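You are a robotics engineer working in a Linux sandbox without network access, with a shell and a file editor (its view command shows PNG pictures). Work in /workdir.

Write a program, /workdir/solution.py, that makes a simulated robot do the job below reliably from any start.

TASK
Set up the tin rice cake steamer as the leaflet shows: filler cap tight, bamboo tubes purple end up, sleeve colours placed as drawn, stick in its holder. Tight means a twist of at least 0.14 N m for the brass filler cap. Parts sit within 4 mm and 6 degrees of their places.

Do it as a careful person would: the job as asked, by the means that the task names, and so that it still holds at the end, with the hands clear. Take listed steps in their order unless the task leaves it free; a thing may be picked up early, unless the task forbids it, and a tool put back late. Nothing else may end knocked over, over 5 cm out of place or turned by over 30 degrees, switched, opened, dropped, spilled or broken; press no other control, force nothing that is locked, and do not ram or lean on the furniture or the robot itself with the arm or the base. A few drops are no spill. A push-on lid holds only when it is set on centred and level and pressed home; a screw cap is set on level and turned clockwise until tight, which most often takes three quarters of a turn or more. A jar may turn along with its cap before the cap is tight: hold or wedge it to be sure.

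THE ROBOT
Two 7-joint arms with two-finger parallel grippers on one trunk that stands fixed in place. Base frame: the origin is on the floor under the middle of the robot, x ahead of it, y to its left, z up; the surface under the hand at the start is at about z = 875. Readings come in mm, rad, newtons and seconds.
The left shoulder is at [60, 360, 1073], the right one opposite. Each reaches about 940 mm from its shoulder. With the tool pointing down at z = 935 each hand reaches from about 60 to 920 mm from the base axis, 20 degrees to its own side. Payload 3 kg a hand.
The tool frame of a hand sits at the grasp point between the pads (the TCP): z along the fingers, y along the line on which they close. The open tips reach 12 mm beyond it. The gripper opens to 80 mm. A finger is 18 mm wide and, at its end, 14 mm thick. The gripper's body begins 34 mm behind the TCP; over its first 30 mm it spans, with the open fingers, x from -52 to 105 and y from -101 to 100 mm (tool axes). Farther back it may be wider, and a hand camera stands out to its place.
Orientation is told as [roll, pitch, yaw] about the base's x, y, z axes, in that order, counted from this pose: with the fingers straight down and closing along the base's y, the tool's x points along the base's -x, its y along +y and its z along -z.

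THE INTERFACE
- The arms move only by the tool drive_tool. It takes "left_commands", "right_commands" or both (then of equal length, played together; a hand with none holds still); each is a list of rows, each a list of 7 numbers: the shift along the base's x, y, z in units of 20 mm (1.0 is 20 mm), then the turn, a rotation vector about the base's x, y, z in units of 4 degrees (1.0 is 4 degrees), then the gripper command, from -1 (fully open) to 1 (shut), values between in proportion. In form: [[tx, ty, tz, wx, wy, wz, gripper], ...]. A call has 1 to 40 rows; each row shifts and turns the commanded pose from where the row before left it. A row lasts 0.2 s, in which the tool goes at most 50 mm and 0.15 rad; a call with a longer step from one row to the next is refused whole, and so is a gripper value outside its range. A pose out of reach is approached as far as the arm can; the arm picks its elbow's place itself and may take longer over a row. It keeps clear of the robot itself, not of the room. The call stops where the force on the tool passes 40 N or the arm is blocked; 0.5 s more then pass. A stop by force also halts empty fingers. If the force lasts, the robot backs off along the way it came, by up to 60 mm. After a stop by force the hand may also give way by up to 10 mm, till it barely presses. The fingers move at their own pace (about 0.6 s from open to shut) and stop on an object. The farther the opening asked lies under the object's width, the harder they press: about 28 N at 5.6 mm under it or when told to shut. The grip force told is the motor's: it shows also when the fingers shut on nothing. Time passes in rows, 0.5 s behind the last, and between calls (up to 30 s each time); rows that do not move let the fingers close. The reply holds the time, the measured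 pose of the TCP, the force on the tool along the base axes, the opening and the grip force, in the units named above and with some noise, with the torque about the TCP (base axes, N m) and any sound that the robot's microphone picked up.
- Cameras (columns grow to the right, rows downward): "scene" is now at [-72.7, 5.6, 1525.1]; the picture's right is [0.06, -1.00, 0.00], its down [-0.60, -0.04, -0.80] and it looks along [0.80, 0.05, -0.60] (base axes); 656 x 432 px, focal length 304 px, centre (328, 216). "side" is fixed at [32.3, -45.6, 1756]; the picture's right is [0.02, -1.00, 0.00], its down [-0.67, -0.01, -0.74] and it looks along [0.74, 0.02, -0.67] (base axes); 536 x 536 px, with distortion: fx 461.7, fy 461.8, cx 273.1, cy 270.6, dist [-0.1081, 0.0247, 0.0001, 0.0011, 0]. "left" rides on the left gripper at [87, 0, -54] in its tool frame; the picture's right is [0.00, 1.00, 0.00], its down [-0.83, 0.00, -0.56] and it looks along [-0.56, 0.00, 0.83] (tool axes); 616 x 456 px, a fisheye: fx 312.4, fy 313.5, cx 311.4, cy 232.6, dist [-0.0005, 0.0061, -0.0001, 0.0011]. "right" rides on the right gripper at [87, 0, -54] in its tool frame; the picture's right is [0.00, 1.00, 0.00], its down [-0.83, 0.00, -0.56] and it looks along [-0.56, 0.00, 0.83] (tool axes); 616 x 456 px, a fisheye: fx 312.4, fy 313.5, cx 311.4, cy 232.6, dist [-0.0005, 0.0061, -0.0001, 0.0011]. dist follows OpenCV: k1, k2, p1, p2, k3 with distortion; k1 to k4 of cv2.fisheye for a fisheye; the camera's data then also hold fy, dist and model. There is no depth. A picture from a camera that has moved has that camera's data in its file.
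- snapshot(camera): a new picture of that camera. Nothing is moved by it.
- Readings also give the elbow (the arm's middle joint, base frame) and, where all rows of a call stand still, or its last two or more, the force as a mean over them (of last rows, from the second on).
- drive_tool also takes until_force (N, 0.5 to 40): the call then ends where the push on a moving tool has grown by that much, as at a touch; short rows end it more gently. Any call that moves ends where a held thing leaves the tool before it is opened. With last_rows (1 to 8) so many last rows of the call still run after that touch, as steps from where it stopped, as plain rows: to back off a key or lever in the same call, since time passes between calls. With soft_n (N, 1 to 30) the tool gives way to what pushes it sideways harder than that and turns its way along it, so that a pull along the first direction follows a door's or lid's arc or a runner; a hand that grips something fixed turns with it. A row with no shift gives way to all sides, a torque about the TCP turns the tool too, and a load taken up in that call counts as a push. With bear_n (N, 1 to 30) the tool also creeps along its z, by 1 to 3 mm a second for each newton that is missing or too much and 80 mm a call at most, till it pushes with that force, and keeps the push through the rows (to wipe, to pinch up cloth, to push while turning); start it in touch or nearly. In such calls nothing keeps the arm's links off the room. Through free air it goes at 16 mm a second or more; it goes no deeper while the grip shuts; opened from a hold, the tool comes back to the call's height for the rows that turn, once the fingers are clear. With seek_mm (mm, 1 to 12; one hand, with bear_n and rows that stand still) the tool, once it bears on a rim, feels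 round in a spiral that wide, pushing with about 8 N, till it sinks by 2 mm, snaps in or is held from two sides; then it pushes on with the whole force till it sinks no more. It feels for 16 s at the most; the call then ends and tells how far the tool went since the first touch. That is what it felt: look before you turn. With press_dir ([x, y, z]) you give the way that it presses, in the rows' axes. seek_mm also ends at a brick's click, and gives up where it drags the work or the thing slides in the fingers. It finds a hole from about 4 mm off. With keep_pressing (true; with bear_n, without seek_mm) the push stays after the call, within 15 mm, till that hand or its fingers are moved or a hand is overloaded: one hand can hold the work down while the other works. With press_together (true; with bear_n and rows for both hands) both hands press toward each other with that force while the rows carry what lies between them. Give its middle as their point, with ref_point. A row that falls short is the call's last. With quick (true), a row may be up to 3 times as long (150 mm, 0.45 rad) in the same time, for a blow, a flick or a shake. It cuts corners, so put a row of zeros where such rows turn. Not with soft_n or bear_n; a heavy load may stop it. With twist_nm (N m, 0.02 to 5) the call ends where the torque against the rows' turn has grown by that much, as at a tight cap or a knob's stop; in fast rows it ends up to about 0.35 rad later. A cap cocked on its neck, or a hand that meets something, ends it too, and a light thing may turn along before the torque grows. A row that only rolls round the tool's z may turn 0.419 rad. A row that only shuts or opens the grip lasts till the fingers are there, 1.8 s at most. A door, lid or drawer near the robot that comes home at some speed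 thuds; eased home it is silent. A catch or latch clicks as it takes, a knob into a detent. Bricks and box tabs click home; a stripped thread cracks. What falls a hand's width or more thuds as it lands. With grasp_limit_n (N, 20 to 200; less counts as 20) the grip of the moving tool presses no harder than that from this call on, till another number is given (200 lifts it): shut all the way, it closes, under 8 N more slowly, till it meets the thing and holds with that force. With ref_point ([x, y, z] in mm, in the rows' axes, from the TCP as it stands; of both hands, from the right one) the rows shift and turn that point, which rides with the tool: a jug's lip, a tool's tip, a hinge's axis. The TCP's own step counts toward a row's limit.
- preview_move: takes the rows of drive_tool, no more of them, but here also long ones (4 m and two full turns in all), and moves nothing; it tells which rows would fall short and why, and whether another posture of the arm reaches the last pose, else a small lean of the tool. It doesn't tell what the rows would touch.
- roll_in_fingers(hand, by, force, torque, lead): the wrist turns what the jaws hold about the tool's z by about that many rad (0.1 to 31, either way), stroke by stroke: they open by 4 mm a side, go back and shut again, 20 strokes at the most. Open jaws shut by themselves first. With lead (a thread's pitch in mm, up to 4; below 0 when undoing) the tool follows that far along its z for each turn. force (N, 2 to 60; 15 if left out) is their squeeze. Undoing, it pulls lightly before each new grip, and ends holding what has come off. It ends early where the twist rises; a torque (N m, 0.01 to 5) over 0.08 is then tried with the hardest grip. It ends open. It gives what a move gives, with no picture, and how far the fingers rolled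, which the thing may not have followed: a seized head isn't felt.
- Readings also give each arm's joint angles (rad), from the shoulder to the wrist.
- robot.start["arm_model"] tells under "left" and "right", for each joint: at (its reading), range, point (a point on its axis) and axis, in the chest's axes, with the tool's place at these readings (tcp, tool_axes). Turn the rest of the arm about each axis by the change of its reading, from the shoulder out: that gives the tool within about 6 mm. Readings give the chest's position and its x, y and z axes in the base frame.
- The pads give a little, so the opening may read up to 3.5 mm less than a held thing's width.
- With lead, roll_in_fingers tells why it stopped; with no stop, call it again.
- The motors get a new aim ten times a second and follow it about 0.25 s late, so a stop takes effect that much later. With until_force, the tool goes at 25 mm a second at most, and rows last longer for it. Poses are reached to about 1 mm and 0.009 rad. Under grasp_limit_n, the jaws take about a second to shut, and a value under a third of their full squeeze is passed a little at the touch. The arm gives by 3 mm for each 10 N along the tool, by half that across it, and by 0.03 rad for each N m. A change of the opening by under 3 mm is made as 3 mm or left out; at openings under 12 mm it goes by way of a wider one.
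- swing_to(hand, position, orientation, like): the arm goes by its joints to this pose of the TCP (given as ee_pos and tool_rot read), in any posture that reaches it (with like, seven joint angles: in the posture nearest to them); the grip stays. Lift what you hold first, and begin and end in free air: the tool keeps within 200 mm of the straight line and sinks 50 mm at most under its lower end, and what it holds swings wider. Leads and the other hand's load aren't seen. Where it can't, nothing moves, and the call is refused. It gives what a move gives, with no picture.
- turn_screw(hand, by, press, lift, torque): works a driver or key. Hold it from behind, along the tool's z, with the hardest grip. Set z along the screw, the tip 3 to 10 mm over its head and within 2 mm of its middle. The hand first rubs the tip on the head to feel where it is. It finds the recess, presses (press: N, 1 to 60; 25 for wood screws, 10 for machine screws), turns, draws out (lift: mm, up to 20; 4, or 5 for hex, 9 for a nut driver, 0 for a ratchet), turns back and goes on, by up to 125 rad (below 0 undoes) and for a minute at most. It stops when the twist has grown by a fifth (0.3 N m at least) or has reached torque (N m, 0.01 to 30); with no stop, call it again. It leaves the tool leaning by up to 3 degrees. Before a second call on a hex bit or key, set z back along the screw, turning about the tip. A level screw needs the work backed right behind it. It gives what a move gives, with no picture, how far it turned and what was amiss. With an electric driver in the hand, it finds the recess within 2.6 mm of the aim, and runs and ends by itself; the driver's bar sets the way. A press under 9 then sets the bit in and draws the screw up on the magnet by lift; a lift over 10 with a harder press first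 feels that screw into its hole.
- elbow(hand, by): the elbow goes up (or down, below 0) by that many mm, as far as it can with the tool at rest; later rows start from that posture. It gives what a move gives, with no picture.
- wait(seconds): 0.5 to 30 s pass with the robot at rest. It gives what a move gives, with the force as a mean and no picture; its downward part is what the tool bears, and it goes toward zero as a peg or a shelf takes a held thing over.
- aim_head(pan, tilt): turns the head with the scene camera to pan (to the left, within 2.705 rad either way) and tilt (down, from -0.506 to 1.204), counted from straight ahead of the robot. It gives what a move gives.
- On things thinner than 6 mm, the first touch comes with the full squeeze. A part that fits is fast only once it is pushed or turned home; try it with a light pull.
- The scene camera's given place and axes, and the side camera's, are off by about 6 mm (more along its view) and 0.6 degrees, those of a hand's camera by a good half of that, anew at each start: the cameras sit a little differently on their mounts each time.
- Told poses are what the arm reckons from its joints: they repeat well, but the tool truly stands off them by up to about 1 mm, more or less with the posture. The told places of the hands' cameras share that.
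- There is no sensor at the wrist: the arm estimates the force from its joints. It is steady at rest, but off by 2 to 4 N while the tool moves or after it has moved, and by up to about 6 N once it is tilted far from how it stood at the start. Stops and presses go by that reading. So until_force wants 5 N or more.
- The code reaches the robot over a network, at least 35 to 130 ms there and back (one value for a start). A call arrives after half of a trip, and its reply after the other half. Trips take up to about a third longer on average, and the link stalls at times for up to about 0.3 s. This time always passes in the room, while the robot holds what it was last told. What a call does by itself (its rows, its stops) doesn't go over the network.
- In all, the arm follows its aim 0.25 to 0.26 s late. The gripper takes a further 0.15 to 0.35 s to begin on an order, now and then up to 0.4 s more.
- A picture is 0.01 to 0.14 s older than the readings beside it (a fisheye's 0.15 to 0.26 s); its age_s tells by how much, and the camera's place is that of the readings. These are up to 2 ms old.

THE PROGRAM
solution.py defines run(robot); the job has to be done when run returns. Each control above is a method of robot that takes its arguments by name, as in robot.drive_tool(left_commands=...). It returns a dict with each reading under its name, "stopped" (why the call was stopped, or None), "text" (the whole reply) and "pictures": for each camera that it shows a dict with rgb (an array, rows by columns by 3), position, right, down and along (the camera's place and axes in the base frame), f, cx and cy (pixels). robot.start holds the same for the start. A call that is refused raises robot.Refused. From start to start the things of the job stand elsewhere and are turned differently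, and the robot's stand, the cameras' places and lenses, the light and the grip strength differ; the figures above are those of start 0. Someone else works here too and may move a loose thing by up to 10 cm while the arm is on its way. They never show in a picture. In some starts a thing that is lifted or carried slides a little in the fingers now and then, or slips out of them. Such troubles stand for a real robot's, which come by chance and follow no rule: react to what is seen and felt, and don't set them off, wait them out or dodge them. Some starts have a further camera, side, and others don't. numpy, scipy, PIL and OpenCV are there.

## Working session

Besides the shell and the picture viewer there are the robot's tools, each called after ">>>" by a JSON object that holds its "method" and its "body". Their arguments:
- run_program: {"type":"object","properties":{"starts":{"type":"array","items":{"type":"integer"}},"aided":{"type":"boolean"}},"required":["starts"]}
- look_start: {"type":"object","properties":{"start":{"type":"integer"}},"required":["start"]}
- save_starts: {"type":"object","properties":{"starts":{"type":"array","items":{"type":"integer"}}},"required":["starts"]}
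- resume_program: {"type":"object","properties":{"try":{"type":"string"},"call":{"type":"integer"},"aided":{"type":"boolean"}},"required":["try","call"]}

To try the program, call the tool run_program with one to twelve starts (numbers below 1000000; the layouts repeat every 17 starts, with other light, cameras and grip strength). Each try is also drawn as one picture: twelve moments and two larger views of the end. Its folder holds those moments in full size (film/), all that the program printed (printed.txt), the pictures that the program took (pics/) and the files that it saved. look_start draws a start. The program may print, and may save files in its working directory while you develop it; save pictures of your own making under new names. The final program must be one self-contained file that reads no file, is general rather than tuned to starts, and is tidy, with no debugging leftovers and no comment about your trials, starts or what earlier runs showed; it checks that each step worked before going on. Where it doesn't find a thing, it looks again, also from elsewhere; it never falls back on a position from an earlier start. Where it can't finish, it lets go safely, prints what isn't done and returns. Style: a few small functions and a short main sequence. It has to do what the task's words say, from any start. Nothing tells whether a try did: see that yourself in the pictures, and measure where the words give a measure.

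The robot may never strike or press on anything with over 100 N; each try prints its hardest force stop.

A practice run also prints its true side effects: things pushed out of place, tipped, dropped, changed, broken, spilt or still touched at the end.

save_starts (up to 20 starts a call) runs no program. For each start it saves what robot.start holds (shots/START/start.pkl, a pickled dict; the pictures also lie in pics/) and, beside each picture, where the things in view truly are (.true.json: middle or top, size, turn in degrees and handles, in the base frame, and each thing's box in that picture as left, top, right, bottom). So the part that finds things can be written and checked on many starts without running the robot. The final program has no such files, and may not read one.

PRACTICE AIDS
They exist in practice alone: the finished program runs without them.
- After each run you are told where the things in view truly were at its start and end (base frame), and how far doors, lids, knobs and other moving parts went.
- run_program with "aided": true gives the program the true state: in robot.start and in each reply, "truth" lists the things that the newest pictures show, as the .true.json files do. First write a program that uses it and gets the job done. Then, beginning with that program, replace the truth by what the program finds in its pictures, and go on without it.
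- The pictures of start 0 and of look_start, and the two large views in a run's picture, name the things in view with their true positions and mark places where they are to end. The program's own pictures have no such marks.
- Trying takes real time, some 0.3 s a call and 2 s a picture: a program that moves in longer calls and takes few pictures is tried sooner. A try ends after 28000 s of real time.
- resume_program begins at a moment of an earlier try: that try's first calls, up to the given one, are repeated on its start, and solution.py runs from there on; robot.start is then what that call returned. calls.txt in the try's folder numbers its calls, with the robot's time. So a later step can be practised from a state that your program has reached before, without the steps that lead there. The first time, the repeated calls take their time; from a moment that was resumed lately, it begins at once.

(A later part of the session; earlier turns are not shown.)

>>> {"method": "run_program", "body": {"starts": [61,62,63,64,65,66,67,68,69,70,71,72], "aided": true}}

```text
start 61: the program ran to its end; ended at 855 s after 479 calls; force stops 0; side effects: none; picture: runs/042_start61/film.png
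truly, at the start (base frame, mm): tin steamer boiler middle [682.0, 203.0, 935.0], turned -95.0 degrees; tin nozzle lid middle [686.0, -53.0, 898.0], turned -57.0 degrees; bamboo tube middle [736.0, -206.0, 956.0], turned -92.0 degrees; cloth grip sleeve middle [632.0, -239.0, 916.0], turned -92.0 degrees; bamboo tube middle [735.0, -262.0, 956.0], turned -92.0 degrees; cloth grip sleeve middle [630.0, -303.0, 916.0], turned -92.0 degrees; bamboo tube middle [733.0, -318.0, 956.0], turned -92.0 degrees; cloth grip sleeve middle [634.0, -175.0, 916.0], turned -92.0 degrees; push stick middle [729.0, -364.0, 969.0], turned -92.0 degrees; brass filler cap middle [632.0, -357.0, 897.0], turned -92.0 degrees; steamer parts tray middle [682.0, -171.0, 892.0], turned -92.0 degrees; ice block middle [861.0, 138.0, 896.0], turned -180.0 degrees; ice block middle [885.0, 90.0, 896.0], turned -180.0 degrees; ice tub middle [885.0, 115.0, 890.0], turned -180.0 degrees
truly, at the end (base frame, mm): tin steamer boiler middle [682.0, 203.0, 935.0], turned -96.0 degrees; tin nozzle lid middle [682.0, 204.0, 990.0], turned -97.0 degrees; bamboo tube middle [708.0, 246.0, 1058.0], turned 6.0 degrees; cloth grip sleeve middle [632.0, 210.0, 1042.0], turned -58.0 degrees; bamboo tube middle [697.0, 157.0, 1058.0], turned 14.0 degrees; cloth grip sleeve middle [697.0, 156.0, 1042.0], turned -73.0 degrees; bamboo tube middle [632.0, 211.0, 1058.0], turned 21.0 degrees; cloth grip sleeve middle [708.0, 245.0, 1042.0], turned -88.0 degrees; push stick middle [613.0, 136.0, 986.0], turned -50.0 degrees; brass filler cap middle [736.0, 197.0, 1000.0], turned -165.0 degrees; steamer leaflet middle [678.0, 562.0, 1008.0], turned -86.0 degrees; steamer parts tray middle [683.0, -171.0, 892.0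], turned -92.0 degrees
truly, parts that move: bowl cabinet left drawer slides from 0 (shut) to 328 (open) mm: 0 at the start, 0 to 0 on the way, 0 at the end; bowl cabinet right drawer slides from 0 (shut) to 328 (open) mm: 0 at the start, 0 to 0 on the way, 0 at the end; ice crusher lid turns from 0 (shut) to 110 (open) degrees: -0 at the start, -0 to -0 on the way, -0 at the end
['The steamer is set up.'] The steamer is set up.

start 62: the program ran to its end; ended at 888 s after 482 calls; force stops 0; side effects: none; picture: runs/042_start62/film.png
truly, at the start (base frame, mm): tin steamer boiler middle [679.0, 196.0, 935.0], turned -96.0 degrees; tin nozzle lid middle [690.0, -62.0, 898.0], turned -55.0 degrees; bamboo tube middle [745.0, -213.0, 956.0], turned -90.0 degrees; cloth grip sleeve middle [642.0, -249.0, 916.0], turned -90.0 degrees; bamboo tube middle [745.0, -269.0, 956.0], turned -90.0 degrees; cloth grip sleeve middle [642.0, -313.0, 916.0], turned -90.0 degrees; bamboo tube middle [745.0, -325.0, 956.0], turned -90.0 degrees; cloth grip sleeve middle [642.0, -185.0, 916.0], turned -90.0 degrees; push stick middle [743.0, -371.0, 969.0], turned -90.0 degrees; brass filler cap middle [645.0, -367.0, 897.0], turned -90.0 degrees; steamer parts tray middle [690.0, -180.0, 892.0], turned -90.0 degrees
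truly, at the end (base frame, mm): tin steamer boiler middle [679.0, 196.0, 935.0], turned -97.0 degrees; tin nozzle lid middle [678.0, 196.0, 990.0], turned -97.0 degrees; bamboo tube middle [705.0, 239.0, 1058.0], turned 8.0 degrees; cloth grip sleeve middle [629.0, 202.0, 1042.0], turned -59.0 degrees; bamboo tube middle [693.0, 149.0, 1058.0], turned 16.0 degrees; cloth grip sleeve middle [694.0, 149.0, 1042.0], turned -13.0 degrees; bamboo tube middle [628.0, 202.0, 1058.0], turned 13.0 degrees; cloth grip sleeve middle [705.0, 238.0, 1042.0], turned -56.0 degrees; push stick middle [609.0, 130.0, 986.0], turned -46.0 degrees; brass filler cap middle [734.0, 189.0, 1000.0], turned 179.0 degrees; steamer leaflet middle [677.0, 545.0, 1008.0], turned -89.0 degrees; steamer parts tray middle [690.0, -180.0, 892.0], turned -90.0 degrees
truly, parts that move: bowl cabinet left drawer slides from 0 (shut) to 328 (open) mm: 0 at the start, 0 to 0 on the way, 0 at the end; bowl cabinet right drawer slides from 0 (shut) to 328 (open) mm: 0 at the start, 0 to 0 on the way, 0 at the end
['The steamer is set up.'] The steamer is set up.

start 63: the program ran to its end; ended at 894 s after 501 calls; force stops 0; side effects: none; picture: runs/042_start63/film.png
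truly, at the start (base frame, mm): tin steamer boiler middle [665.0, 245.0, 935.0], turned -90.0 degrees; tin nozzle lid middle [690.0, -12.0, 898.0], turned -55.0 degrees; bamboo tube middle [745.0, -163.0, 956.0], turned -90.0 degrees; cloth grip sleeve middle [642.0, -199.0, 916.0], turned -90.0 degrees; bamboo tube middle [745.0, -219.0, 956.0], turned -90.0 degrees; cloth grip sleeve middle [642.0, -263.0, 916.0], turned -90.0 degrees; bamboo tube middle [745.0, -275.0, 956.0], turned -90.0 degrees; cloth grip sleeve middle [642.0, -135.0, 916.0], turned -90.0 degrees; push stick middle [743.0, -321.0, 969.0], turned -90.0 degrees; brass filler cap middle [645.0, -317.0, 897.0], turned -90.0 degrees; steamer parts tray middle [690.0, -130.0, 892.0], turned -90.0 degrees
truly, at the end (base frame, mm): tin steamer boiler middle [666.0, 244.0, 935.0], turned -93.0 degrees; tin nozzle lid middle [666.0, 244.0, 990.0], turned -93.0 degrees; bamboo tube middle [689.0, 288.0, 1058.0], turned 19.0 degrees; cloth grip sleeve middle [615.0, 245.0, 1042.0], turned -56.0 degrees; bamboo tube middle [685.0, 198.0, 1058.0], turned 25.0 degrees; cloth grip sleeve middle [686.0, 198.0, 1042.0], turned -62.0 degrees; bamboo tube middle [615.0, 246.0, 1058.0], turned 22.0 degrees; cloth grip sleeve middle [689.0, 288.0, 1042.0], turned -120.0 degrees; push stick middle [601.0, 173.0, 986.0], turned -49.0 degrees; brass filler cap middle [721.0, 242.0, 1000.0], turned -175.0 degrees; steamer leaflet middle [695.0, 628.0, 1008.0], turned -90.0 degrees; steamer parts tray middle [690.0, -130.0, 892.0], turned -90.0 degrees
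truly, parts that move: bowl cabinet left drawer slides from 0 (shut) to 328 (open) mm: 0 at the start, 0 to 0 on the way, 0 at the end; bowl cabinet right drawer slides from 0 (shut) to 328 (open) mm: 0 at the start, 0 to 0 on the way, 0 at the end; ice crusher lid turns from 0 (shut) to 110 (open) degrees: -0 at the start, -0 to -0 on the way, -0 at the end
['put in the yellow sleeve: it is no longer there', 'The steamer is set up.'] The steamer is set up.

start 64: the program ran to its end; ended at 992 s after 557 calls; force stops 0; side effects: none; picture: runs/042_start64/film.png
truly, at the start (base frame, mm): tin steamer boiler middle [659.0, 211.0, 935.0], turned -91.0 degrees; tin nozzle lid middle [681.0, -65.0, 898.0], turned -52.0 degrees; bamboo tube middle [744.0, -213.0, 956.0], turned -87.0 degrees; cloth grip sleeve middle [643.0, -254.0, 916.0], turned -87.0 degrees; bamboo tube middle [747.0, -269.0, 956.0], turned -87.0 degrees; cloth grip sleeve middle [646.0, -318.0, 916.0], turned -87.0 degrees; bamboo tube middle [750.0, -325.0, 956.0], turned -87.0 degrees; cloth grip sleeve middle [639.0, -190.0, 916.0], turned -87.0 degrees; push stick middle [750.0, -371.0, 969.0], turned -87.0 degrees; brass filler cap middle [652.0, -372.0, 897.0], turned -87.0 degrees; steamer parts tray middle [687.0, -183.0, 892.0], turned -87.0 degrees; drinking glass middle [860.0, -235.0, 918.0], turned 180.0 degrees
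truly, at the end (base frame, mm): tin steamer boiler middle [659.0, 212.0, 935.0], turned -91.0 degrees; tin nozzle lid middle [657.0, 212.0, 990.0], turned -93.0 degrees; bamboo tube middle [681.0, 257.0, 1058.0], turned 18.0 degrees; cloth grip sleeve middle [608.0, 215.0, 1042.0], turned -55.0 degrees; bamboo tube middle [677.0, 166.0, 1058.0], turned 20.0 degrees; cloth grip sleeve middle [677.0, 167.0, 1042.0], turned 78.0 degrees; bamboo tube middle [607.0, 214.0, 1058.0], turned 3.0 degrees; cloth grip sleeve middle [681.0, 257.0, 1042.0], turned -51.0 degrees; push stick middle [597.0, 140.0, 987.0], turned -43.0 degrees; brass filler cap middle [713.0, 210.0, 1000.0], turned 4.0 degrees; steamer leaflet middle [690.0, 550.0, 1008.0], turned -90.0 degrees; steamer parts tray middle [687.0, -183.0, 892.0], turned -87.0 degrees
truly, parts that move: bowl cabinet left drawer slides from 0 (shut) to 328 (open) mm: 0 at the start, 0 to 0 on the way, 0 at the end; bowl cabinet right drawer slides from 0 (shut) to 328 (open) mm: 0 at the start, 0 to 0 on the way, 0 at the end
['put in the left tube: it slipped out of the fingers', 'put in the front tube: it slipped out of the fingers', 'The steamer is set up.'] The steamer is set up.

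start 65: the program ran to its end; ended at 953 s after 532 calls; force stops 0; side effects: none; picture: runs/042_start65/film.png
truly, at the start (base frame, mm): tin steamer boiler middle [761.0, 153.0, 935.0], turned -89.0 degrees; tin nozzle lid middle [732.0, -107.0, 898.0], turned -57.0 degrees; bamboo tube middle [781.0, -260.0, 956.0], turned -92.0 degrees; cloth grip sleeve middle [677.0, -292.0, 916.0], turned -92.0 degrees; bamboo tube middle [779.0, -316.0, 956.0], turned -92.0 degrees; cloth grip sleeve middle [675.0, -356.0, 916.0], turned -92.0 degrees; bamboo tube middle [777.0, -372.0, 956.0], turned -92.0 degrees; cloth grip sleeve middle [679.0, -229.0, 916.0], turned -92.0 degrees; push stick middle [773.0, -418.0, 969.0], turned -92.0 degrees; brass filler cap middle [676.0, -410.0, 897.0], turned -92.0 degrees; steamer parts tray middle [727.0, -225.0, 892.0], turned -92.0 degrees
truly, at the end (base frame, mm): tin steamer boiler middle [761.0, 152.0, 935.0], turned -89.0 degrees; tin nozzle lid middle [760.0, 152.0, 990.0], turned -89.0 degrees; bamboo tube middle [780.0, 198.0, 1058.0], turned 5.0 degrees; cloth grip sleeve middle [710.0, 152.0, 1042.0], turned -66.0 degrees; bamboo tube middle [781.0, 108.0, 1058.0], turned 12.0 degrees; cloth grip sleeve middle [782.0, 107.0, 1042.0], turned -134.0 degrees; bamboo tube middle [709.0, 152.0, 1058.0], turned 8.0 degrees; cloth grip sleeve middle [781.0, 198.0, 1042.0], turned 1.0 degrees; push stick middle [702.0, 76.0, 987.0], turned -53.0 degrees; brass filler cap middle [816.0, 153.0, 1000.0], turned -173.0 degrees; steamer leaflet middle [745.0, 521.0, 1008.0], turned -89.0 degrees; steamer parts tray middle [727.0, -225.0, 892.0], turned -92.0 degrees
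truly, parts that move: bowl cabinet left drawer slides from 0 (shut) to 328 (open) mm: 0 at the start, 0 to 0 on the way, 0 at the end; ice crusher lid turns from 0 (shut) to 110 (open) degrees: -0 at the start, -0 to -0 on the way, -0 at the end; bowl cabinet right drawer slides from 0 (shut) to 328 (open) mm: 0 at the start, 0 to 0 on the way, 0 at the end
['put in the yellow sleeve: it is no longer there', 'put in the red sleeve: it slipped out of the fingers', 'The steamer is set up.'] POSTURE left [-0.506, -0.351, 0.393] [0.288, -0.335, -0.278] [ 519.9  379.9 1210.3] [0.1 0.3]

start 66: the program ran to its end; ended at 881 s after 505 calls; force stops 0; side effects: none; picture: runs/042_start66/film.png
truly, at the start (base frame, mm): tin steamer boiler middle [667.0, 196.0, 935.0], turned -94.0 degrees; tin nozzle lid middle [696.0, -56.0, 898.0], turned -54.0 degrees; bamboo tube middle [754.0, -205.0, 956.0], turned -89.0 degrees; cloth grip sleeve middle [652.0, -244.0, 916.0], turned -89.0 degrees; bamboo tube middle [756.0, -261.0, 956.0], turned -89.0 degrees; cloth grip sleeve middle [654.0, -308.0, 916.0], turned -89.0 degrees; bamboo tube middle [757.0, -317.0, 956.0], turned -89.0 degrees; cloth grip sleeve middle [651.0, -180.0, 916.0], turned -89.0 degrees; push stick middle [756.0, -364.0, 969.0], turned -89.0 degrees; brass filler cap middle [658.0, -362.0, 897.0], turned -89.0 degrees; steamer parts tray middle [699.0, -174.0, 892.0], turned -89.0 degrees; ice block middle [861.0, 138.0, 896.0], turned -180.0 degrees; calamansi middle [849.0, -507.0, 889.0], turned -101.0 degrees; calamansi middle [851.0, -549.0, 888.0], turned 180.0 degrees; melamine bowl middle [885.0, 275.0, 903.0], turned -180.0 degrees; ice block middle [885.0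, 90.0, 896.0], turned -180.0 degrees
truly, at the end (base frame, mm): tin steamer boiler middle [669.0, 194.0, 935.0], turned -95.0 degrees; tin nozzle lid middle [668.0, 194.0, 990.0], turned -95.0 degrees; bamboo tube middle [694.0, 237.0, 1058.0], turned 8.0 degrees; cloth grip sleeve middle [619.0, 199.0, 1042.0], turned -58.0 degrees; bamboo tube middle [685.0, 147.0, 1058.0], turned 26.0 degrees; cloth grip sleeve middle [685.0, 148.0, 1042.0], turned -15.0 degrees; bamboo tube middle [618.0, 198.0, 1058.0], turned 22.0 degrees; cloth grip sleeve middle [694.0, 237.0, 1042.0], turned -115.0 degrees; push stick middle [600.0, 126.0, 986.0], turned -46.0 degrees; brass filler cap middle [723.0, 189.0, 1000.0], turned 177.0 degrees; steamer leaflet middle [689.0, 568.0, 1008.0], turned -88.0 degrees; steamer parts tray middle [699.0, -174.0, 892.0], turned -89.0 degrees
truly, parts that move: bowl cabinet left drawer slides from 0 (shut) to 328 (open) mm: 0 at the start, 0 to 0 on the way, 0 at the end; bowl cabinet right drawer slides from 0 (shut) to 328 (open) mm: 0 at the start, 0 to 0 on the way, 0 at the end; ice crusher lid turns from 0 (shut) to 110 (open) degrees: -0 at the start, -0 to -0 on the way, -0 at the end
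['put in the yellow sleeve: it is no longer there', 'The steamer is set up.'] The steamer is set up.

start 67: the program ran to its end; ended at 173 s after 104 calls; force stops 0; side effects: none; picture: runs/042_start67/film.png
truly, at the start (base frame, mm): tin steamer boiler middle [703.0, 236.0, 935.0], turned -87.0 degrees; tin nozzle lid middle [690.0, -12.0, 898.0], turned -55.0 degrees; bamboo tube middle [745.0, -163.0, 956.0], turned -90.0 degrees; cloth grip sleeve middle [642.0, -199.0, 916.0], turned -90.0 degrees; bamboo tube middle [745.0, -219.0, 956.0], turned -90.0 degrees; cloth grip sleeve middle [642.0, -263.0, 916.0], turned -90.0 degrees; bamboo tube middle [745.0, -275.0, 956.0], turned -90.0 degrees; cloth grip sleeve middle [642.0, -135.0, 916.0], turned -90.0 degrees; push stick middle [743.0, -321.0, 969.0], turned -90.0 degrees; brass filler cap middle [645.0, -317.0, 897.0], turned -90.0 degrees; steamer parts tray middle [690.0, -130.0, 892.0], turned -90.0 degrees
truly, at the end (base frame, mm): tin steamer boiler middle [703.0, 236.0, 935.0], turned -87.0 degrees; tin nozzle lid middle [690.0, -12.0, 898.0], turned -55.0 degrees; bamboo tube middle [745.0, -163.0, 956.0], turned -90.0 degrees; cloth grip sleeve middle [642.0, -199.0, 916.0], turned -90.0 degrees; bamboo tube middle [745.0, -219.0, 956.0], turned -90.0 degrees; cloth grip sleeve middle [642.0, -263.0, 916.0], turned -90.0 degrees; bamboo tube middle [745.0, -275.0, 956.0], turned -90.0 degrees; cloth grip sleeve middle [642.0, -135.0, 916.0], turned -90.0 degrees; push stick middle [743.0, -321.0, 969.0], turned -90.0 degrees; brass filler cap middle [645.0, -317.0, 897.0], turned -90.0 degrees; steamer leaflet middle [691.0, 600.0, 1008.0], turned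 -92.0 degrees; steamer parts tray middle [690.0, -130.0, 892.0], turned -90.0 degrees
['read the leaflet: cannot make out the drawing', 'read the leaflet: cannot make out the drawing', 'read the leaflet: cannot make out the drawing', 'read the leaflet: cannot make out the drawing', 'read the leaflet: cannot make out the drawing', 'Not done: read the leaflet, and all that follows it.'] Not done: read the leaflet, and all that follows it.

start 68: the program ran to its end; ended at 899 s after 477 calls; force stops 0; side effects: none; picture: runs/042_start68/film.png
truly, at the start (base frame, mm): tin steamer boiler middle [735.0, 253.0, 935.0], turned -95.0 degrees; tin nozzle lid middle [743.0, -6.0, 898.0], turned -53.0 degrees; bamboo tube middle [803.0, -155.0, 956.0], turned -88.0 degrees; cloth grip sleeve middle [701.0, -194.0, 916.0], turned -88.0 degrees; bamboo tube middle [805.0, -211.0, 956.0], turned -88.0 degrees; cloth grip sleeve middle [703.0, -258.0, 916.0], turned -88.0 degrees; bamboo tube middle [807.0, -267.0, 956.0], turned -88.0 degrees; cloth grip sleeve middle [699.0, -130.0, 916.0], turned -88.0 degrees; push stick middle [807.0, -313.0, 969.0], turned -88.0 degrees; brass filler cap middle [708.0, -312.0, 897.0], turned -88.0 degrees; steamer parts tray middle [747.0, -124.0, 892.0], turned -88.0 degrees
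truly, at the end (base frame, mm): tin steamer boiler middle [736.0, 251.0, 935.0], turned -96.0 degrees; tin nozzle lid middle [735.0, 250.0, 990.0], turned -96.0 degrees; bamboo tube middle [760.0, 293.0, 1058.0], turned 7.0 degrees; cloth grip sleeve middle [685.0, 256.0, 1042.0], turned -46.0 degrees; bamboo tube middle [751.0, 203.0, 1058.0], turned 15.0 degrees; cloth grip sleeve middle [751.0, 203.0, 1042.0], turned -63.0 degrees; bamboo tube middle [685.0, 256.0, 1058.0], turned 23.0 degrees; cloth grip sleeve middle [759.0, 292.0, 1042.0], turned -51.0 degrees; push stick middle [668.0, 186.0, 987.0], turned -50.0 degrees; brass filler cap middle [790.0, 245.0, 1000.0], turned 175.0 degrees; steamer leaflet middle [733.0, 616.0, 1008.0], turned -90.0 degrees
truly, parts that move: bowl cabinet left drawer slides from 0 (shut) to 328 (open) mm: 0 at the start, 0 to 0 on the way, 0 at the end; baking cabinet right drawer slides from 0 (shut) to 328 (open) mm: 0 at the start, 0 to 0 on the way, 0 at the end; bowl cabinet right drawer slides from 0 (shut) to 328 (open) mm: 0 at the start, 0 to 0 on the way, 0 at the end; ice crusher lid turns from 0 (shut) to 110 (open) degrees: -0 at the start, -0 to -0 on the way, -0 at the end
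['The steamer is set up.'] The steamer is set up.

start 69: the program ran to its end; ended at 985 s after 570 calls; force stops 0; side effects: none; picture: runs/042_start69/film.png
truly, at the start (base frame, mm): tin steamer boiler middle [737.0, 242.0, 935.0], turned -86.0 degrees; tin nozzle lid middle [742.0, -6.0, 898.0], turned -54.0 degrees; bamboo tube middle [801.0, -156.0, 956.0], turned -89.0 degrees; cloth grip sleeve middle [698.0, -195.0, 916.0], turned -89.0 degrees; bamboo tube middle [802.0, -212.0, 956.0], turned -89.0 degrees; cloth grip sleeve middle [700.0, -259.0, 916.0], turned -89.0 degrees; bamboo tube middle [803.0, -268.0, 956.0], turned -89.0 degrees; cloth grip sleeve middle [697.0, -131.0, 916.0], turned -89.0 degrees; push stick middle [802.0, -314.0, 969.0], turned -89.0 degrees; brass filler cap middle [704.0, -312.0, 897.0], turned -89.0 degrees; steamer parts tray middle [745.0, -124.0, 892.0], turned -89.0 degrees
truly, at the end (base frame, mm): tin steamer boiler middle [738.0, 241.0, 935.0], turned -88.0 degrees; tin nozzle lid middle [736.0, 241.0, 990.0], turned -87.0 degrees; bamboo tube middle [755.0, 287.0, 1058.0], turned 7.0 degrees; cloth grip sleeve middle [686.0, 239.0, 1042.0], turned -36.0 degrees; bamboo tube middle [759.0, 197.0, 1058.0], turned 24.0 degrees; cloth grip sleeve middle [759.0, 196.0, 1042.0], turned -56.0 degrees; bamboo tube middle [686.0, 239.0, 1058.0], turned 21.0 degrees; cloth grip sleeve middle [755.0, 286.0, 1042.0], turned -23.0 degrees; push stick middle [679.0, 165.0, 986.0], turned -52.0 degrees; brass filler cap middle [793.0, 243.0, 1000.0], turned 174.0 degrees; steamer leaflet middle [727.0, 605.0, 1008.0], turned -91.0 degrees
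truly, parts that move: bowl cabinet left drawer slides from 0 (shut) to 328 (open) mm: 0 at the start, 0 to 0 on the way, 0 at the end; baking cabinet right drawer slides from 0 (shut) to 328 (open) mm: 0 at the start, 0 to 0 on the way, 0 at the end; bowl cabinet right drawer slides from 0 (shut) to 328 (open) mm: 0 at the start, 0 to 0 on the way, 0 at the end; ice crusher lid turns from 0 (shut) to 110 (open) degrees: -0 at the start, -0 to -0 on the way, -0 at the end
['put in the red sleeve: it slipped out of the fingers', 'put in the red sleeve: it slipped out of the fingers', 'put in the red sleeve: it is no longer there', 'The steamer is set up.'] The steamer is set up.

start 70: the program ran to its end; ended at 846 s after 487 calls; force stops 0; side effects: none; picture: runs/042_start70/film.png
truly, at the start (base frame, mm): tin steamer boiler middle [662.0, 239.0, 935.0], turned -90.0 degrees; tin nozzle lid middle [688.0, -7.0, 898.0], turned -53.0 degrees; bamboo tube middle [748.0, -157.0, 956.0], turned -88.0 degrees; cloth grip sleeve middle [647.0, -196.0, 916.0], turned -88.0 degrees; bamboo tube middle [750.0, -213.0, 956.0], turned -88.0 degrees; cloth grip sleeve middle [649.0, -260.0, 916.0], turned -88.0 degrees; bamboo tube middle [752.0, -269.0, 956.0], turned -88.0 degrees; cloth grip sleeve middle [644.0, -132.0, 916.0], turned -88.0 degrees; push stick middle [752.0, -315.0, 969.0], turned -88.0 degrees; brass filler cap middle [653.0, -314.0, 897.0], turned -88.0 degrees; steamer parts tray middle [692.0, -125.0, 892.0], turned -88.0 degrees
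truly, at the end (base frame, mm): tin steamer boiler middle [661.0, 238.0, 935.0], turned -91.0 degrees; tin nozzle lid middle [660.0, 238.0, 990.0], turned -91.0 degrees; bamboo tube middle [682.0, 283.0, 1058.0], turned 9.0 degrees; cloth grip sleeve middle [610.0, 239.0, 1042.0], turned -45.0 degrees; bamboo tube middle [680.0, 192.0, 1058.0], turned 26.0 degrees; cloth grip sleeve middle [681.0, 192.0, 1042.0], turned -61.0 degrees; bamboo tube middle [610.0, 239.0, 1058.0], turned 24.0 degrees; cloth grip sleeve middle [682.0, 283.0, 1042.0], turned -28.0 degrees; push stick middle [598.0, 165.0, 986.0], turned -47.0 degrees; brass filler cap middle [716.0, 237.0, 1000.0], turned -172.0 degrees; steamer leaflet middle [682.0, 610.0, 1008.0], turned -93.0 degrees; steamer parts tray middle [692.0, -125.0, 892.0], turned -88.0 degrees
truly, parts that move: bowl cabinet left drawer slides from 0 (shut) to 328 (open) mm: 0 at the start, 0 to 0 on the way, 0 at the end; baking cabinet right drawer slides from 0 (shut) to 328 (open) mm: 0 at the start, 0 to 0 on the way, 0 at the end; bowl cabinet right drawer slides from 0 (shut) to 328 (open) mm: 0 at the start, 0 to 0 on the way, 0 at the end
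['The steamer is set up.'] The steamer is set up.

start 71: the program ran to its end; ended at 852 s after 485 calls; force stops 0; side effects: none; picture: runs/042_start71/film.png
truly, at the start (base frame, mm): tin steamer boiler middle [738.0, 192.0, 935.0], turned -85.0 degrees; tin nozzle lid middle [740.0, -62.0, 898.0], turned -55.0 degrees; bamboo tube middle [795.0, -213.0, 956.0], turned -90.0 degrees; cloth grip sleeve middle [692.0, -249.0, 916.0], turned -90.0 degrees; bamboo tube middle [795.0, -269.0, 956.0], turned -90.0 degrees; cloth grip sleeve middle [692.0, -313.0, 916.0], turned -90.0 degrees; bamboo tube middle [795.0, -325.0, 956.0], turned -90.0 degrees; cloth grip sleeve middle [692.0, -185.0, 916.0], turned -90.0 degrees; push stick middle [793.0, -371.0, 969.0], turned -90.0 degrees; brass filler cap middle [695.0, -367.0, 897.0], turned -90.0 degrees
truly, at the end (base frame, mm): tin steamer boiler middle [739.0, 191.0, 935.0], turned -86.0 degrees; tin nozzle lid middle [738.0, 191.0, 990.0], turned -86.0 degrees; bamboo tube middle [756.0, 238.0, 1058.0], turned 6.0 degrees; cloth grip sleeve middle [688.0, 187.0, 1042.0], turned -51.0 degrees; bamboo tube middle [762.0, 148.0, 1058.0], turned 24.0 degrees; cloth grip sleeve middle [762.0, 148.0, 1042.0], turned -124.0 degrees; bamboo tube middle [688.0, 188.0, 1058.0], turned 20.0 degrees; cloth grip sleeve middle [756.0, 238.0, 1042.0], turned -48.0 degrees; push stick middle [685.0, 114.0, 987.0], turned -52.0 degrees; brass filler cap middle [794.0, 195.0, 1000.0], turned 175.0 degrees; steamer leaflet middle [744.0, 567.0, 1008.0], turned -92.0 degrees; steamer parts tray middle [740.0, -180.0, 892.0], turned -90.0 degrees
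truly, parts that move: bowl cabinet left drawer slides from 0 (shut) to 328 (open) mm: 0 at the start, 0 to 0 on the way, 0 at the end; ice crusher lid turns from 0 (shut) to 110 (open) degrees: -0 at the start, -0 to -0 on the way, -0 at the end; bowl cabinet right drawer slides from 0 (shut) to 328 (open) mm: 0 at the start, 0 to 0 on the way, 0 at the end
['The steamer is set up.'] The steamer is set up.

start 72: the program ran to its end; ended at 1058 s after 579 calls; force stops 0; side effects: none; picture: runs/042_start72/film.png
truly, at the start (base frame, mm): tin steamer boiler middle [670.0, 188.0, 935.0], turned -83.0 degrees; tin nozzle lid middle [688.0, -63.0, 898.0], turned -58.0 degrees; bamboo tube middle [736.0, -216.0, 956.0], turned -93.0 degrees; cloth grip sleeve middle [631.0, -247.0, 916.0], turned -93.0 degrees; bamboo tube middle [733.0, -272.0, 956.0], turned -93.0 degrees; cloth grip sleeve middle [628.0, -311.0, 916.0], turned -93.0 degrees; bamboo tube middle [730.0, -328.0, 956.0], turned -93.0 degrees; cloth grip sleeve middle [634.0, -183.0, 916.0], turned -93.0 degrees; push stick middle [726.0, -374.0, 969.0], turned -93.0 degrees; brass filler cap middle [628.0, -365.0, 897.0], turned -93.0 degrees
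truly, at the end (base frame, mm): tin steamer boiler middle [668.0, 186.0, 935.0], turned -83.0 degrees; tin nozzle lid middle [667.0, 187.0, 990.0], turned -83.0 degrees; bamboo tube middle [682.0, 234.0, 1058.0], turned 6.0 degrees; cloth grip sleeve middle [618.0, 180.0, 1042.0], turned -51.0 degrees; bamboo tube middle [693.0, 144.0, 1058.0], turned -29.0 degrees; cloth grip sleeve middle [693.0, 145.0, 1042.0], turned -49.0 degrees; bamboo tube middle [618.0, 181.0, 1058.0], turned 18.0 degrees; cloth grip sleeve middle [682.0, 234.0, 1042.0], turned -33.0 degrees; push stick middle [616.0, 106.0, 986.0], turned -51.0 degrees; brass filler cap middle [723.0, 193.0, 1000.0], turned -150.0 degrees; steamer leaflet middle [678.0, 578.0, 1008.0], turned -87.0 degrees; steamer parts tray middle [682.0, -181.0, 892.0], turned -93.0 degrees
truly, parts that move: bowl cabinet left drawer slides from 0 (shut) to 328 (open) mm: 0 at the start, 0 to 0 on the way, 0 at the end; bowl cabinet right drawer slides from 0 (shut) to 328 (open) mm: 0 at the start, 0 to 0 on the way, 0 at the end
['tighten the cap: it does not get tight', 'The steamer is set up.'] The steamer is set up.
```

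```bash
cd /workdir; cut -c1-220 runs/042_start67/out.txt | head -60; ls runs/042_start67/pics | head -40
```

```text
STEP find the parts 0.0 cpu 1
   SEE rim #1 left r300 0.71 by search [698.6 236.5 873.4] d tilt 0.5  1.5s
   SEE boiler #1 left r3 0.66 by search [700.2 235.8 870.6] d[ 1.6 -0.6 -2.9] tilt 0.1 ERR [-2.8 -0.3 -4.4] tt 0 dyaw 0.5 0.8s
   SEE leaflet #1 left r300 0.29 LOW by search [615.8 449.1 933.7] d tilt 60.5  5.8s
   SEE leaflet #3 left r300 0.32 by search [424.7 493.2 935.9] d tilt 58.4  5.7s
   SEE rim #5 right r300 0.78 by search [691.6 -17.9 881.9] d tilt 0.3  1.2s
   SEE lid #5 right r3 0.56 by search [691.6 -17.9 882.3] d[ 0.  -0.   0.4] tilt 0.2 ERR [ 1.5 -6.   1.3] tt 0 dyaw -0.1 1.0s
   SEE tube #5 right r300 0.66 by search [ 746.6 -225.2  882.4] d tilt 0.2 ERR [ 1.8 -6.   1.4] tt 0 2.1s
   SEE tube #5 right r300 0.64 by search [ 746.9 -281.6  882.8] d tilt 0.3 ERR [ 2.2 -6.4  1.8] tt 0 2.1s
   SEE tube #5 right r300 0.62 by search [ 746.9 -169.1  882.7] d tilt 0.2 ERR [ 2.  -5.9  1.7] tt 0 2.1s
   SEE sleeve #5 right r300 0.70 by search [ 643.3 -204.9  882.9] d tilt 0.3 ERR [ 1.5 -5.9  1.9] tt 0 2.1s
   SEE sleeve #5 right r300 0.77 by search [ 643.2 -269.3  882.7] d tilt 0.3 ERR [ 1.3 -6.3  1.7] tt 0 2.1s
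   SEE sleeve #5 right r300 0.73 by search [ 643.4 -141.   883. ] d tilt 0.3 ERR [ 1.6 -5.8  2. ] tt 0 2.1s
   SEE cap #5 right r300 0.67 by search [ 646.7 -323.8  881.3] d tilt 0.1 ERR [ 1.7 -6.8  0.3] tt 0 1.2s
   SEE stick #5 right r300 0.46 by search [ 746.  -327.6  881.2] d tilt 0.3 ERR [ 2.6 -6.7 -0.3] tt 1 1.9s
   MOUNT right [ 2.9 -2.7  1.6 -2.   3.7  0.6] [691.2 -12.6 881. ] ERR [ 1.2 -0.6  0. ] tt 0 dyaw -0.1
   SHORT left travel [ 677.8  -18.1 1076.7] to [ 679.1  -18.1 1077.7] [24.4 -0.1] F [ 0.5  0.  -1.1] w 80.1  [0.442, 0.592, 0.157, 1.211, -0.089, 1.347, 1.018]
   SHORT left travel [ 690.7    0.7 1079.4] to [ 690.2    0.6 1077.7] [-85.4  -0. ] F [ 0.9 -0.6 -1.3] w 80.1  [0.251, 0.623, 0.398, 1.197, -0.236, 1.363, -0.86]
   MOUNT left [-0.5  4.7 -2.4 -1.6  0.2  0.2] [689.6 -12.9 881. ] ERR [-0.4 -0.9 -0. ] tt 0 dyaw 0.5
STEP read the leaflet 89.0 cpu 34
   SEE leaflet #15 left r20 0.00 LOW by sight [445.2 501.7 936.8] d[20.5  8.6  0.9] tilt 58.3  0.0s
  MISHAP read_leaflet: cannot make out the drawing
read the leaflet: cannot make out the drawing
   SHORT left clear_hands [ 411.3  492.5 1090.1] to [ 411.6  493.2 1091.7] [-0.2 20. ] F [-0.1  0.2 -1.4] w 80.1  [-0.239, -0.75, -0.166, 2.793, 0.024, 0.766, -0.398]
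   SEE leaflet #16 left r20 0.00 LOW by sight [445.5 501.4 937.3] d[20.8  8.2  1.4] tilt 58.4  0.0s
  MISHAP read_leaflet: cannot make out the drawing
read the leaflet: cannot make out the drawing
   SEE leaflet #17 left r20 0.00 LOW by sight [424.6 481.4 937.2] d[ -0.  -11.8   1.2] tilt 58.3  0.0s
  MISHAP read_leaflet: cannot make out the drawing
read the leaflet: cannot make out the drawing
   SEE leaflet #18 left r20 0.00 LOW by sight [423.6 500.5 937.8] d[-1.1  7.3  1.8] tilt 58.5  0.0s
  MISHAP read_leaflet: cannot make out the drawing
read the leaflet: cannot make out the drawing
   SEE leaflet #19 left r20 0.00 LOW by sight [444.9 501.5 938.4] d[20.2  8.3  2.5] tilt 57.8  0.0s
  MISHAP read_leaflet: cannot make out the drawing
read the leaflet: cannot make out the drawing
   SEE leaflet #20 left r20 0.00 LOW by sight [445.  501.3 937.9] d[20.3  8.1  2. ] tilt 58.0  0.0s
  MISHAP read_leaflet: cannot make out the drawing
read the leaflet: cannot make out the drawing
   SEE leaflet #21 left r20 0.00 LOW by sight [444.7 501.6 936.9] d[20.1  8.4  0.9] tilt 58.4  0.0s
  MISHAP read_leaflet: cannot make out the drawing
read the leaflet: cannot make out the drawing
   SEE leaflet #22 left r20 0.00 LOW by sight [445.1 501.7 936.5] d[20.5  8.5  0.6] tilt 58.4  0.0s
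  MISHAP read_leaflet: cannot make out the drawing
read the leaflet: cannot make out the drawing
Not done: read the leaflet, and all that follows it.
000_left.json
000_left.png
000_right.json
000_right.png
000_scene.json
000_scene.png
000_side.json
000_side.png
004_left.json
004_left.png
008_left.json
008_left.png
012_left.json
012_left.png
015_left.json
015_left.png
020_right.json
020_right.png
024_right.json
024_right.png
028_right.json
028_right.png
031_right.json
031_right.png
035_right.json
035_right.png
038_right.json
038_right.png
043_left.json
043_left.png
047_left.json
047_left.png
050_left.json
050_left.png
054_left.json
054_left.png
060_left.json
060_left.png
069_left.json
069_left.png
```

```bash
cd /workdir; sed -n '/STEP put on the cap/,/STEP put in the left tube/p' runs/042_start72/out.txt | cut -c1-230; dev/sum 042
```

```text
STEP put on the cap 141.2 cpu 31
   POSTURE left [-0.571, -0.358, 0.442] [0.288, -0.335, -0.281] [ 519.7  380.1 1210.5] [0.1 0.3]
   SEE tube #22 right r8 0.79 by sight [ 736.9 -218.1  882.9] d[-2.5 -0.  -0. ] tilt 0.2 ERR [ 0.7 -2.   1.9] tt 0 0.0s
   SEE tube #22 right r8 0.82 by sight [ 733.3 -273.8  882.8] d[-3.   0.2 -0. ] tilt 0.1 ERR [ 0.2 -1.8  1.8] tt 0 0.0s
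   SEE tube #22 right r8 0.79 by sight [ 731.1 -329.5  882.2] d[-2.9  1.1 -0. ] tilt 0.1 ERR [ 1.  -1.5  1.2] tt 0 0.0s
   SEE sleeve #22 right r8 0.71 by sight [ 631.8 -248.7  883. ] d[-1.5 -0.1  0. ] tilt 0.2 ERR [ 0.9 -1.7  2. ] tt 0 0.0s
   SEE sleeve #22 right r8 0.84 by sight [ 628.7 -312.2  882.5] d[-1.4  0.4  0. ] tilt 0.5 ERR [ 0.9 -1.4  1.5] tt 0 0.0s
   SEE sleeve #22 right r8 0.69 by sight [ 635.2 -185.2  883. ] d[-1.4 -0.9  0. ] tilt 0.2 ERR [ 1.3 -2.3  2. ] tt 0 0.0s
   SEE cap #22 right r8 0.75 by sight [ 629.8 -366.5  881.3] d[-1.1  0.6  0. ] tilt 0.1 ERR [ 1.8 -1.5  0.3] tt 0 0.0s
   SEE stick #22 right r8 0.75 by sight [ 740.6 -381.6  881.2] d[10.7 -6.2  0. ] tilt 4.4 ERR [ 6.9 -4.   0.4] tt 0 0.0s
   SEE stick #22 right r8 0.66 by sight [ 731.9 -381.2  881.1] d[ 2.  -5.8 -0. ] tilt 2.5 ERR [ 2.8 -3.5  0.6] tt 0 0.0s
   SEE stick #22 right r8 0.56 by sight [ 723.9 -381.8  881.1] d[-6.  -6.4 -0. ] tilt 3.3 ERR [-0.6 -4.1  0.5] tt 0 0.0s
   SEE stick #22 right r8 0.64 by sight [ 739.5 -374.6  881.1] d[9.6 0.8 0. ] tilt 3.8 ERR [ 5.8 -1.4  0.5] tt 0 0.0s
   SEE stick #22 right r8 0.66 by sight [ 731.5 -374.   881.1] d[ 1.5  1.4 -0. ] tilt 0.9 ERR [ 2.4 -0.9  0.6] tt 0 0.0s
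   SEE stick #22 right r8 0.61 by sight [ 723.6 -373.4  881.1] d[-6.3  2.  -0. ] tilt 2.4 ERR [-0.9 -0.3  0.6] tt 0 0.0s
   SEE stick #22 right r8 0.13 LOW by sight [ 740.2 -365.4  881.1] d[10.2 10.   0. ] tilt 5.2 ERR [6.5 3.1 0.3] tt 0 0.0s
   SEE stick #22 right r8 0.41 by sight [ 731.7 -365.3  881.1] d[ 1.8 10.1 -0. ] tilt 3.7 ERR [2.6 3.2 0.5] tt 0 0.0s
   SEE stick #22 right r8 0.46 by sight [ 723.6 -366.8  881.1] d[-6.3  8.6 -0. ] tilt 4.3 ERR [-0.9  1.7  0.4] tt 0 0.0s
   CHOOSE right [ 631.  -367.1  908.3] [59.3 24. ] room 10.9 stretch 452
   SEE cap #23 right r14 0.59 by sight [ 629.  -367.7  881.9] d[-2.  -0.6  0.6] tilt 0.1 ERR [ 1.  -2.7  0.9] tt 0 0.0s
   LOAD cap #24 right 0.65 tcp in thing [-1.8 -0.  28.3] tilt 0.5 w 31.0 ERR [ 0.8 -0.2 -0.5] tt 0
   CHOOSE right [661.1 -48.7 909.3] [37.4 24.5] room 19.7 stretch 513
   SHORT right travel [ 659.8  -47.9 1036.4] to [ 661.1  -48.7 1037.3] [37.7 24.6] F [-1.3 -2.2 -0.1] w 30.8  [0.354, 0.248, 0.124, 1.983, 0.103, 0.492, -0.271]
   STOP right put_down [662.1 -48.6 913.4] to [661.1 -48.7 891.3] [37.2 24.4] F [-1.7 -1.3  1.9] w 30.8 stopped in row 14 (right hand): the force on  
   CHOOSE left [663.5 -47.5 908. ] [-44.  12.] room 16.2 stretch 605
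   SEE cap #25 left r14 0.66 by sight [661.6 -47.1 881.1] d[-1.9  0.4  0.1] tilt 0.1 ERR [-0.4  0.9  0.1] tt 0 0.0s
   LOAD cap #26 left 0.72 tcp in thing [ 0.3  0.8 27.5] tilt 0.2 w 31.2 ERR [-1.1  0.5  0.6] tt 0
   CHOOSE left [ 724.8  194.3 1017.5] [-84.   11.8] room 12.8 stretch 605
   LOAD cap #27 left 0.62 tcp in thing [-0.   0.6 28.5] tilt 0.3 w 31.0 ERR [-0.6  1.   0. ] tt 1
   SEE pipe #27 left r8 0.90 by sight [724.2 194.9 995. ] d[0.3 0.4 0. ] tilt 0.0  0.0s
   STOP left insert [ 725.1  194.7 1017.4] to [ 724.9  195.  1009.5] [-83.8  11.9] F [0.1 0.2 0.6] w 31.0 stopped in row 8 (left hand): the force on th 
   SEE rim #28 left r12 0.60 by sight [668.7 188.9 972.9] d[-0.5 -0.2 -0.1] tilt 0.0  0.1s
   SEE rim #28 left r12 0.60 by sight [668.7 188.9 972.9] d[-0.5 -0.2 -0.1] tilt 0.0  0.1s
   SEE rim #28 left r12 0.60 by sight [668.7 188.9 972.9] d[-0.5 -0.2 -0.1] tilt 0.0  0.1s
   SEE cap #28 left r10 0.70 by sight [724.  194.4 989.2] d[ 0.6  0.2 -0.8] tilt 0.1 ERR [-1.   0.4 -0.8] tt 0 0.0s
STEP tighten the cap 216.9 cpu 34
   SEE holder #30 right r8 0.56 by sight [617.9 108.2 959. ] d[ 3.8 -1.2  0. ] tilt 0.0  0.0s
   SHORT right travel [ 583.    57.2 1002.9] to [ 583.6   58.3 1001.6] [55.5 44.9] F [-0.4 -2.   1. ] w 36.3  [0.051, 0.36, 0.742, 2.131, 0.874, -0.035, -1.192]
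   SEE lid #31 left r8 0.75 by sight [669.6 188.2 973.2] d[ 0.9 -0.7  0.2] tilt 0.0 ERR [-0.4  0.2  0.2] tt 0 dyaw -0.4 0.0s
   SEE lid #31 left r8 0.38 by sight [669.6 188.3 973.2] d[ 0.9 -0.5  0.2] tilt 0.0 ERR [-0.4  0.3  0.2] tt 0 dyaw -5.6 0.0s
   SEE lid #31 left r8 0.38 by sight [670.  188.7 973.1] d[ 1.3 -0.2  0.1] tilt 0.0 ERR [0.  0.7 0.1] tt 0 dyaw 4.8 0.0s
   SHORT left tighten [ 723.8  192.2 1015.5] to [ 724.4  193.6 1016.2] [54.3 11.8] F [-1.5  0.9  0. ] w 37.8  [0.379, 0.428, -0.105, 1.649, -0.178, 1.0, 1.325]
   STOP left tighten [ 724.9  193.8 1016.3] to [ 724.4  193.6 1015.5] [18.5 12.2] F [-0.7  3.6 -1. ] w 30.8 stopped in row 7 (left hand): the torque grew 
   TORQUE 0.09 [ 4.5 12.2]
   STOP left tighten [ 724.4  194.1 1016.2] to [ 724.4  193.6 1015.5] [53.1 12. ] F [-2.5  2.7 -0.7] w 30.8 stopped in row 2 (left hand): the torque grew 
   TORQUE 0.12 [39.1 12. ]
   TORQUE 0.12 [41. 12.]
   TORQUE 0.02 [41. 12.]
   STOP left tighten [ 724.8  193.8 1016.5] to [ 724.4  193.6 1015.5] [53.1 11.9] F [-1.4  1.6 -1.2] w 30.8 stopped in row 2 (left hand): the torque grew 
   TORQUE 0.17 [39.1 11.9]
   TORQUE 0.12 [41. 12.]
   TORQUE 0.11 [41. 12.]
   TORQUE 0.12 [41. 12.]
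   TORQUE 0.13 [41. 12.]
   TORQUE 0.07 [41. 12.]
   STOP left tighten [ 724.   193.7 1016.5] to [ 724.4  193.6 1015.5] [52.7 12. ] F [-1.1  2.  -1.2] w 30.8 stopped in row 2 (left hand): the torque grew 
   TORQUE 0.12 [38.7 12. ]
tighten the cap: it does not get tight
   SEE rim #32 left r12 0.54 by sight [666.6 187.  972.9] d[-3.  -1.2 -0.1] tilt 0.0  0.1s
   SEE rim #32 left r12 0.44 by sight [666.  187.6 973. ] d[-3.7 -0.6 -0. ] tilt 0.0  0.1s
   SEE rim #32 left r12 0.54 by sight [666.6 187.  972.9] d[-3.  -1.2 -0.1] tilt 0.0  0.1s
   SEE holder #34 right r8 0.63 by sight [616.4 106.  959. ] d[ 3.5 -0.8  0. ] tilt 0.0  0.0s
   SEE lid #35 left r8 0.75 by sight [667.6 186.4 973.2] d[ 1.  -0.6  0.2] tilt 0.0 ERR [-0.4  0.4  0.2] tt 0 dyaw -0.4 0.0s
   SEE lid #35 left r8 0.38 by sight [667.3 186.5 973.1] d[ 0.7 -0.4  0.1] tilt 0.0 ERR [-0.7  0.5  0.1] tt 0 dyaw -5.7 0.0s
   SEE lid #35 left r8 0.39 by sight [668.  186.9 973. ] d[ 1.4 -0.1  0. ] tilt 0.0 ERR [0.  0.9 0. ] tt 0 dyaw 4.7 0.0s
   STOP left tighten [ 721.8  193.6 1015.9] to [ 722.2  192.7 1015.5] [35.2 12.3] F [-1.   1.3  0.4] w 30.8 stopped in row 4 (left hand): the torque grew 
   TORQUE 0.22 [21.2 12.3]
   TORQUE 0.10 [41. 12.]
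   STOP left tighten [ 722.4  192.6 1016.2] to [ 722.2  192.7 1015.5] [33.5 12. ] F [-0.4  1.8 -0.2] w 30.8 stopped in row 5 (left hand): the torque grew 
   TORQUE 0.29 [19.5 12. ]
   TORQUE 0.15 [41. 12.]
   POSTURE right [-0.742, -0.387, 0.579] [0.199, -0.326, -0.211] [ 520.1 -380.1 1209.8] [0.2 0.2]
   SEE rim #36 left r12 0.61 by sight [666.4 187.  972.9] d[-1.2  0.7 -0.1] tilt 0.0  0.1s
   SEE rim #36 left r12 0.61 by sight [666.4 187.  972.9] d[-1.2  0.7 -0.1] tilt 0.0  0.1s
   SEE rim #36 left r12 0.61 by sight [666.4 187.  972.9] d[-1.2  0.7 -0.1] tilt 0.0  0.1s
   SEE cap #36 left r10 0.68 by sight [722.2 193.4 983.2] d[ 1.1 -0.1 -0.8] tilt 0.2 ERR [-0.9  0.4 -0.8] tt 0 0.0s
STEP put in the left tube 562.5 cpu 36
== 042_start61 lidtries 1 inserts 25 torque 0.33 0.37 
      1 The steamer is set up.
== 042_start62 lidtries 1 inserts 25 torque 0.34 0.47 
      1 The steamer is set up.
== 042_start63 lidtries 1 inserts 25 torque -0.03 0.29 0.37 
      1 put in the yellow sleeve: it is no longer there
      1 The steamer is set up.
== 042_start64 lidtries 1 inserts 28 torque 0.01 0.11 0.24 0.36 
      1 put in the left tube: it slipped out of the fingers
      1 put in the front tube: it slipped out of the fingers
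      1 The steamer is set up.
== 042_start65 lidtries 1 inserts 25 torque 0.44 0.39 
      1 put in the yellow sleeve: it is no longer there
      1 put in the red sleeve: it slipped out of the fingers
      1 The steamer is set up.
== 042_start66 lidtries 1 inserts 25 torque 0.01 0.38 0.37 
      1 put in the yellow sleeve: it is no longer there
      1 The steamer is set up.
== 042_start67 lidtries 0 inserts 0 torque 
      8 read the leaflet: cannot make out the drawing
      1 Not done: read the leaflet, and all that follows it.
== 042_start68 lidtries 1 inserts 25 torque 0.47 0.29 
      1 The steamer is set up.
== 042_start69 lidtries 1 inserts 26 torque 0.00 0.36 0.21 
      2 put in the red sleeve: it slipped out of the fingers
      1 put in the red sleeve: it is no longer there
      1 The steamer is set up.
== 042_start70 lidtries 1 inserts 25 torque 0.18 0.25 
      1 The steamer is set up.
== 042_start71 lidtries 1 inserts 25 torque 0.34 0.35 
      1 The steamer is set up.
== 042_start72 lidtries 1 inserts 25 torque 0.09 0.12 0.12 0.02 0.17 0.12 0.11 0.12 0.13 0.07 0.12 0.22 0.10 0.29 0.15 
      1 tighten the cap: it does not get tight
      1 The steamer is set up.
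```

```bash
cd /workdir; dev/py - <<'EOF'
import cv2, numpy as np
d='runs/042_start67/pics/'
ims=[cv2.imread(d+f'{n:03d}_left.png') for n in (4,8,12,15)]
cv2.imwrite('/tmp/v.png', np.vstack([np.hstack(ims[:2]),np.hstack(ims[2:])]))
EOF
grep -h "SEE leaflet" runs/04[02]_*/out.txt runs/03[58]_*/out.txt | grep r300 | awk '{print $6}' | sort | tr '\n' ' '; echo;  grep -h "SEE leaflet" runs/04[02]_*/out.txt runs/03[58]_*/out.txt | grep r20 | awk '{print $6}' | sort | tr '\n' ' '
```

```text
0.29 0.32 0.49 0.51 0.56 0.57 0.57 0.69 0.72 0.73 0.74 0.75 0.75 0.75 0.76 0.76 0.76 0.76 0.77 0.77 0.77 0.77 0.78 0.78 0.78 0.78 0.79 0.79 0.79 0.80 0.80 0.80 0.80 
0.00 0.00 0.00 0.00 0.00 0.00 0.00 0.00 0.83 0.84 0.84 0.85 0.85 0.85 0.85 0.85 0.85 0.85 0.85 0.85 0.86 0.86 0.86 0.86 0.86 0.86 0.86 0.86 0.87 0.87 0.87 0.87 0.87 0.87 0.87 0.87 0.88 0.88 0.89 
```

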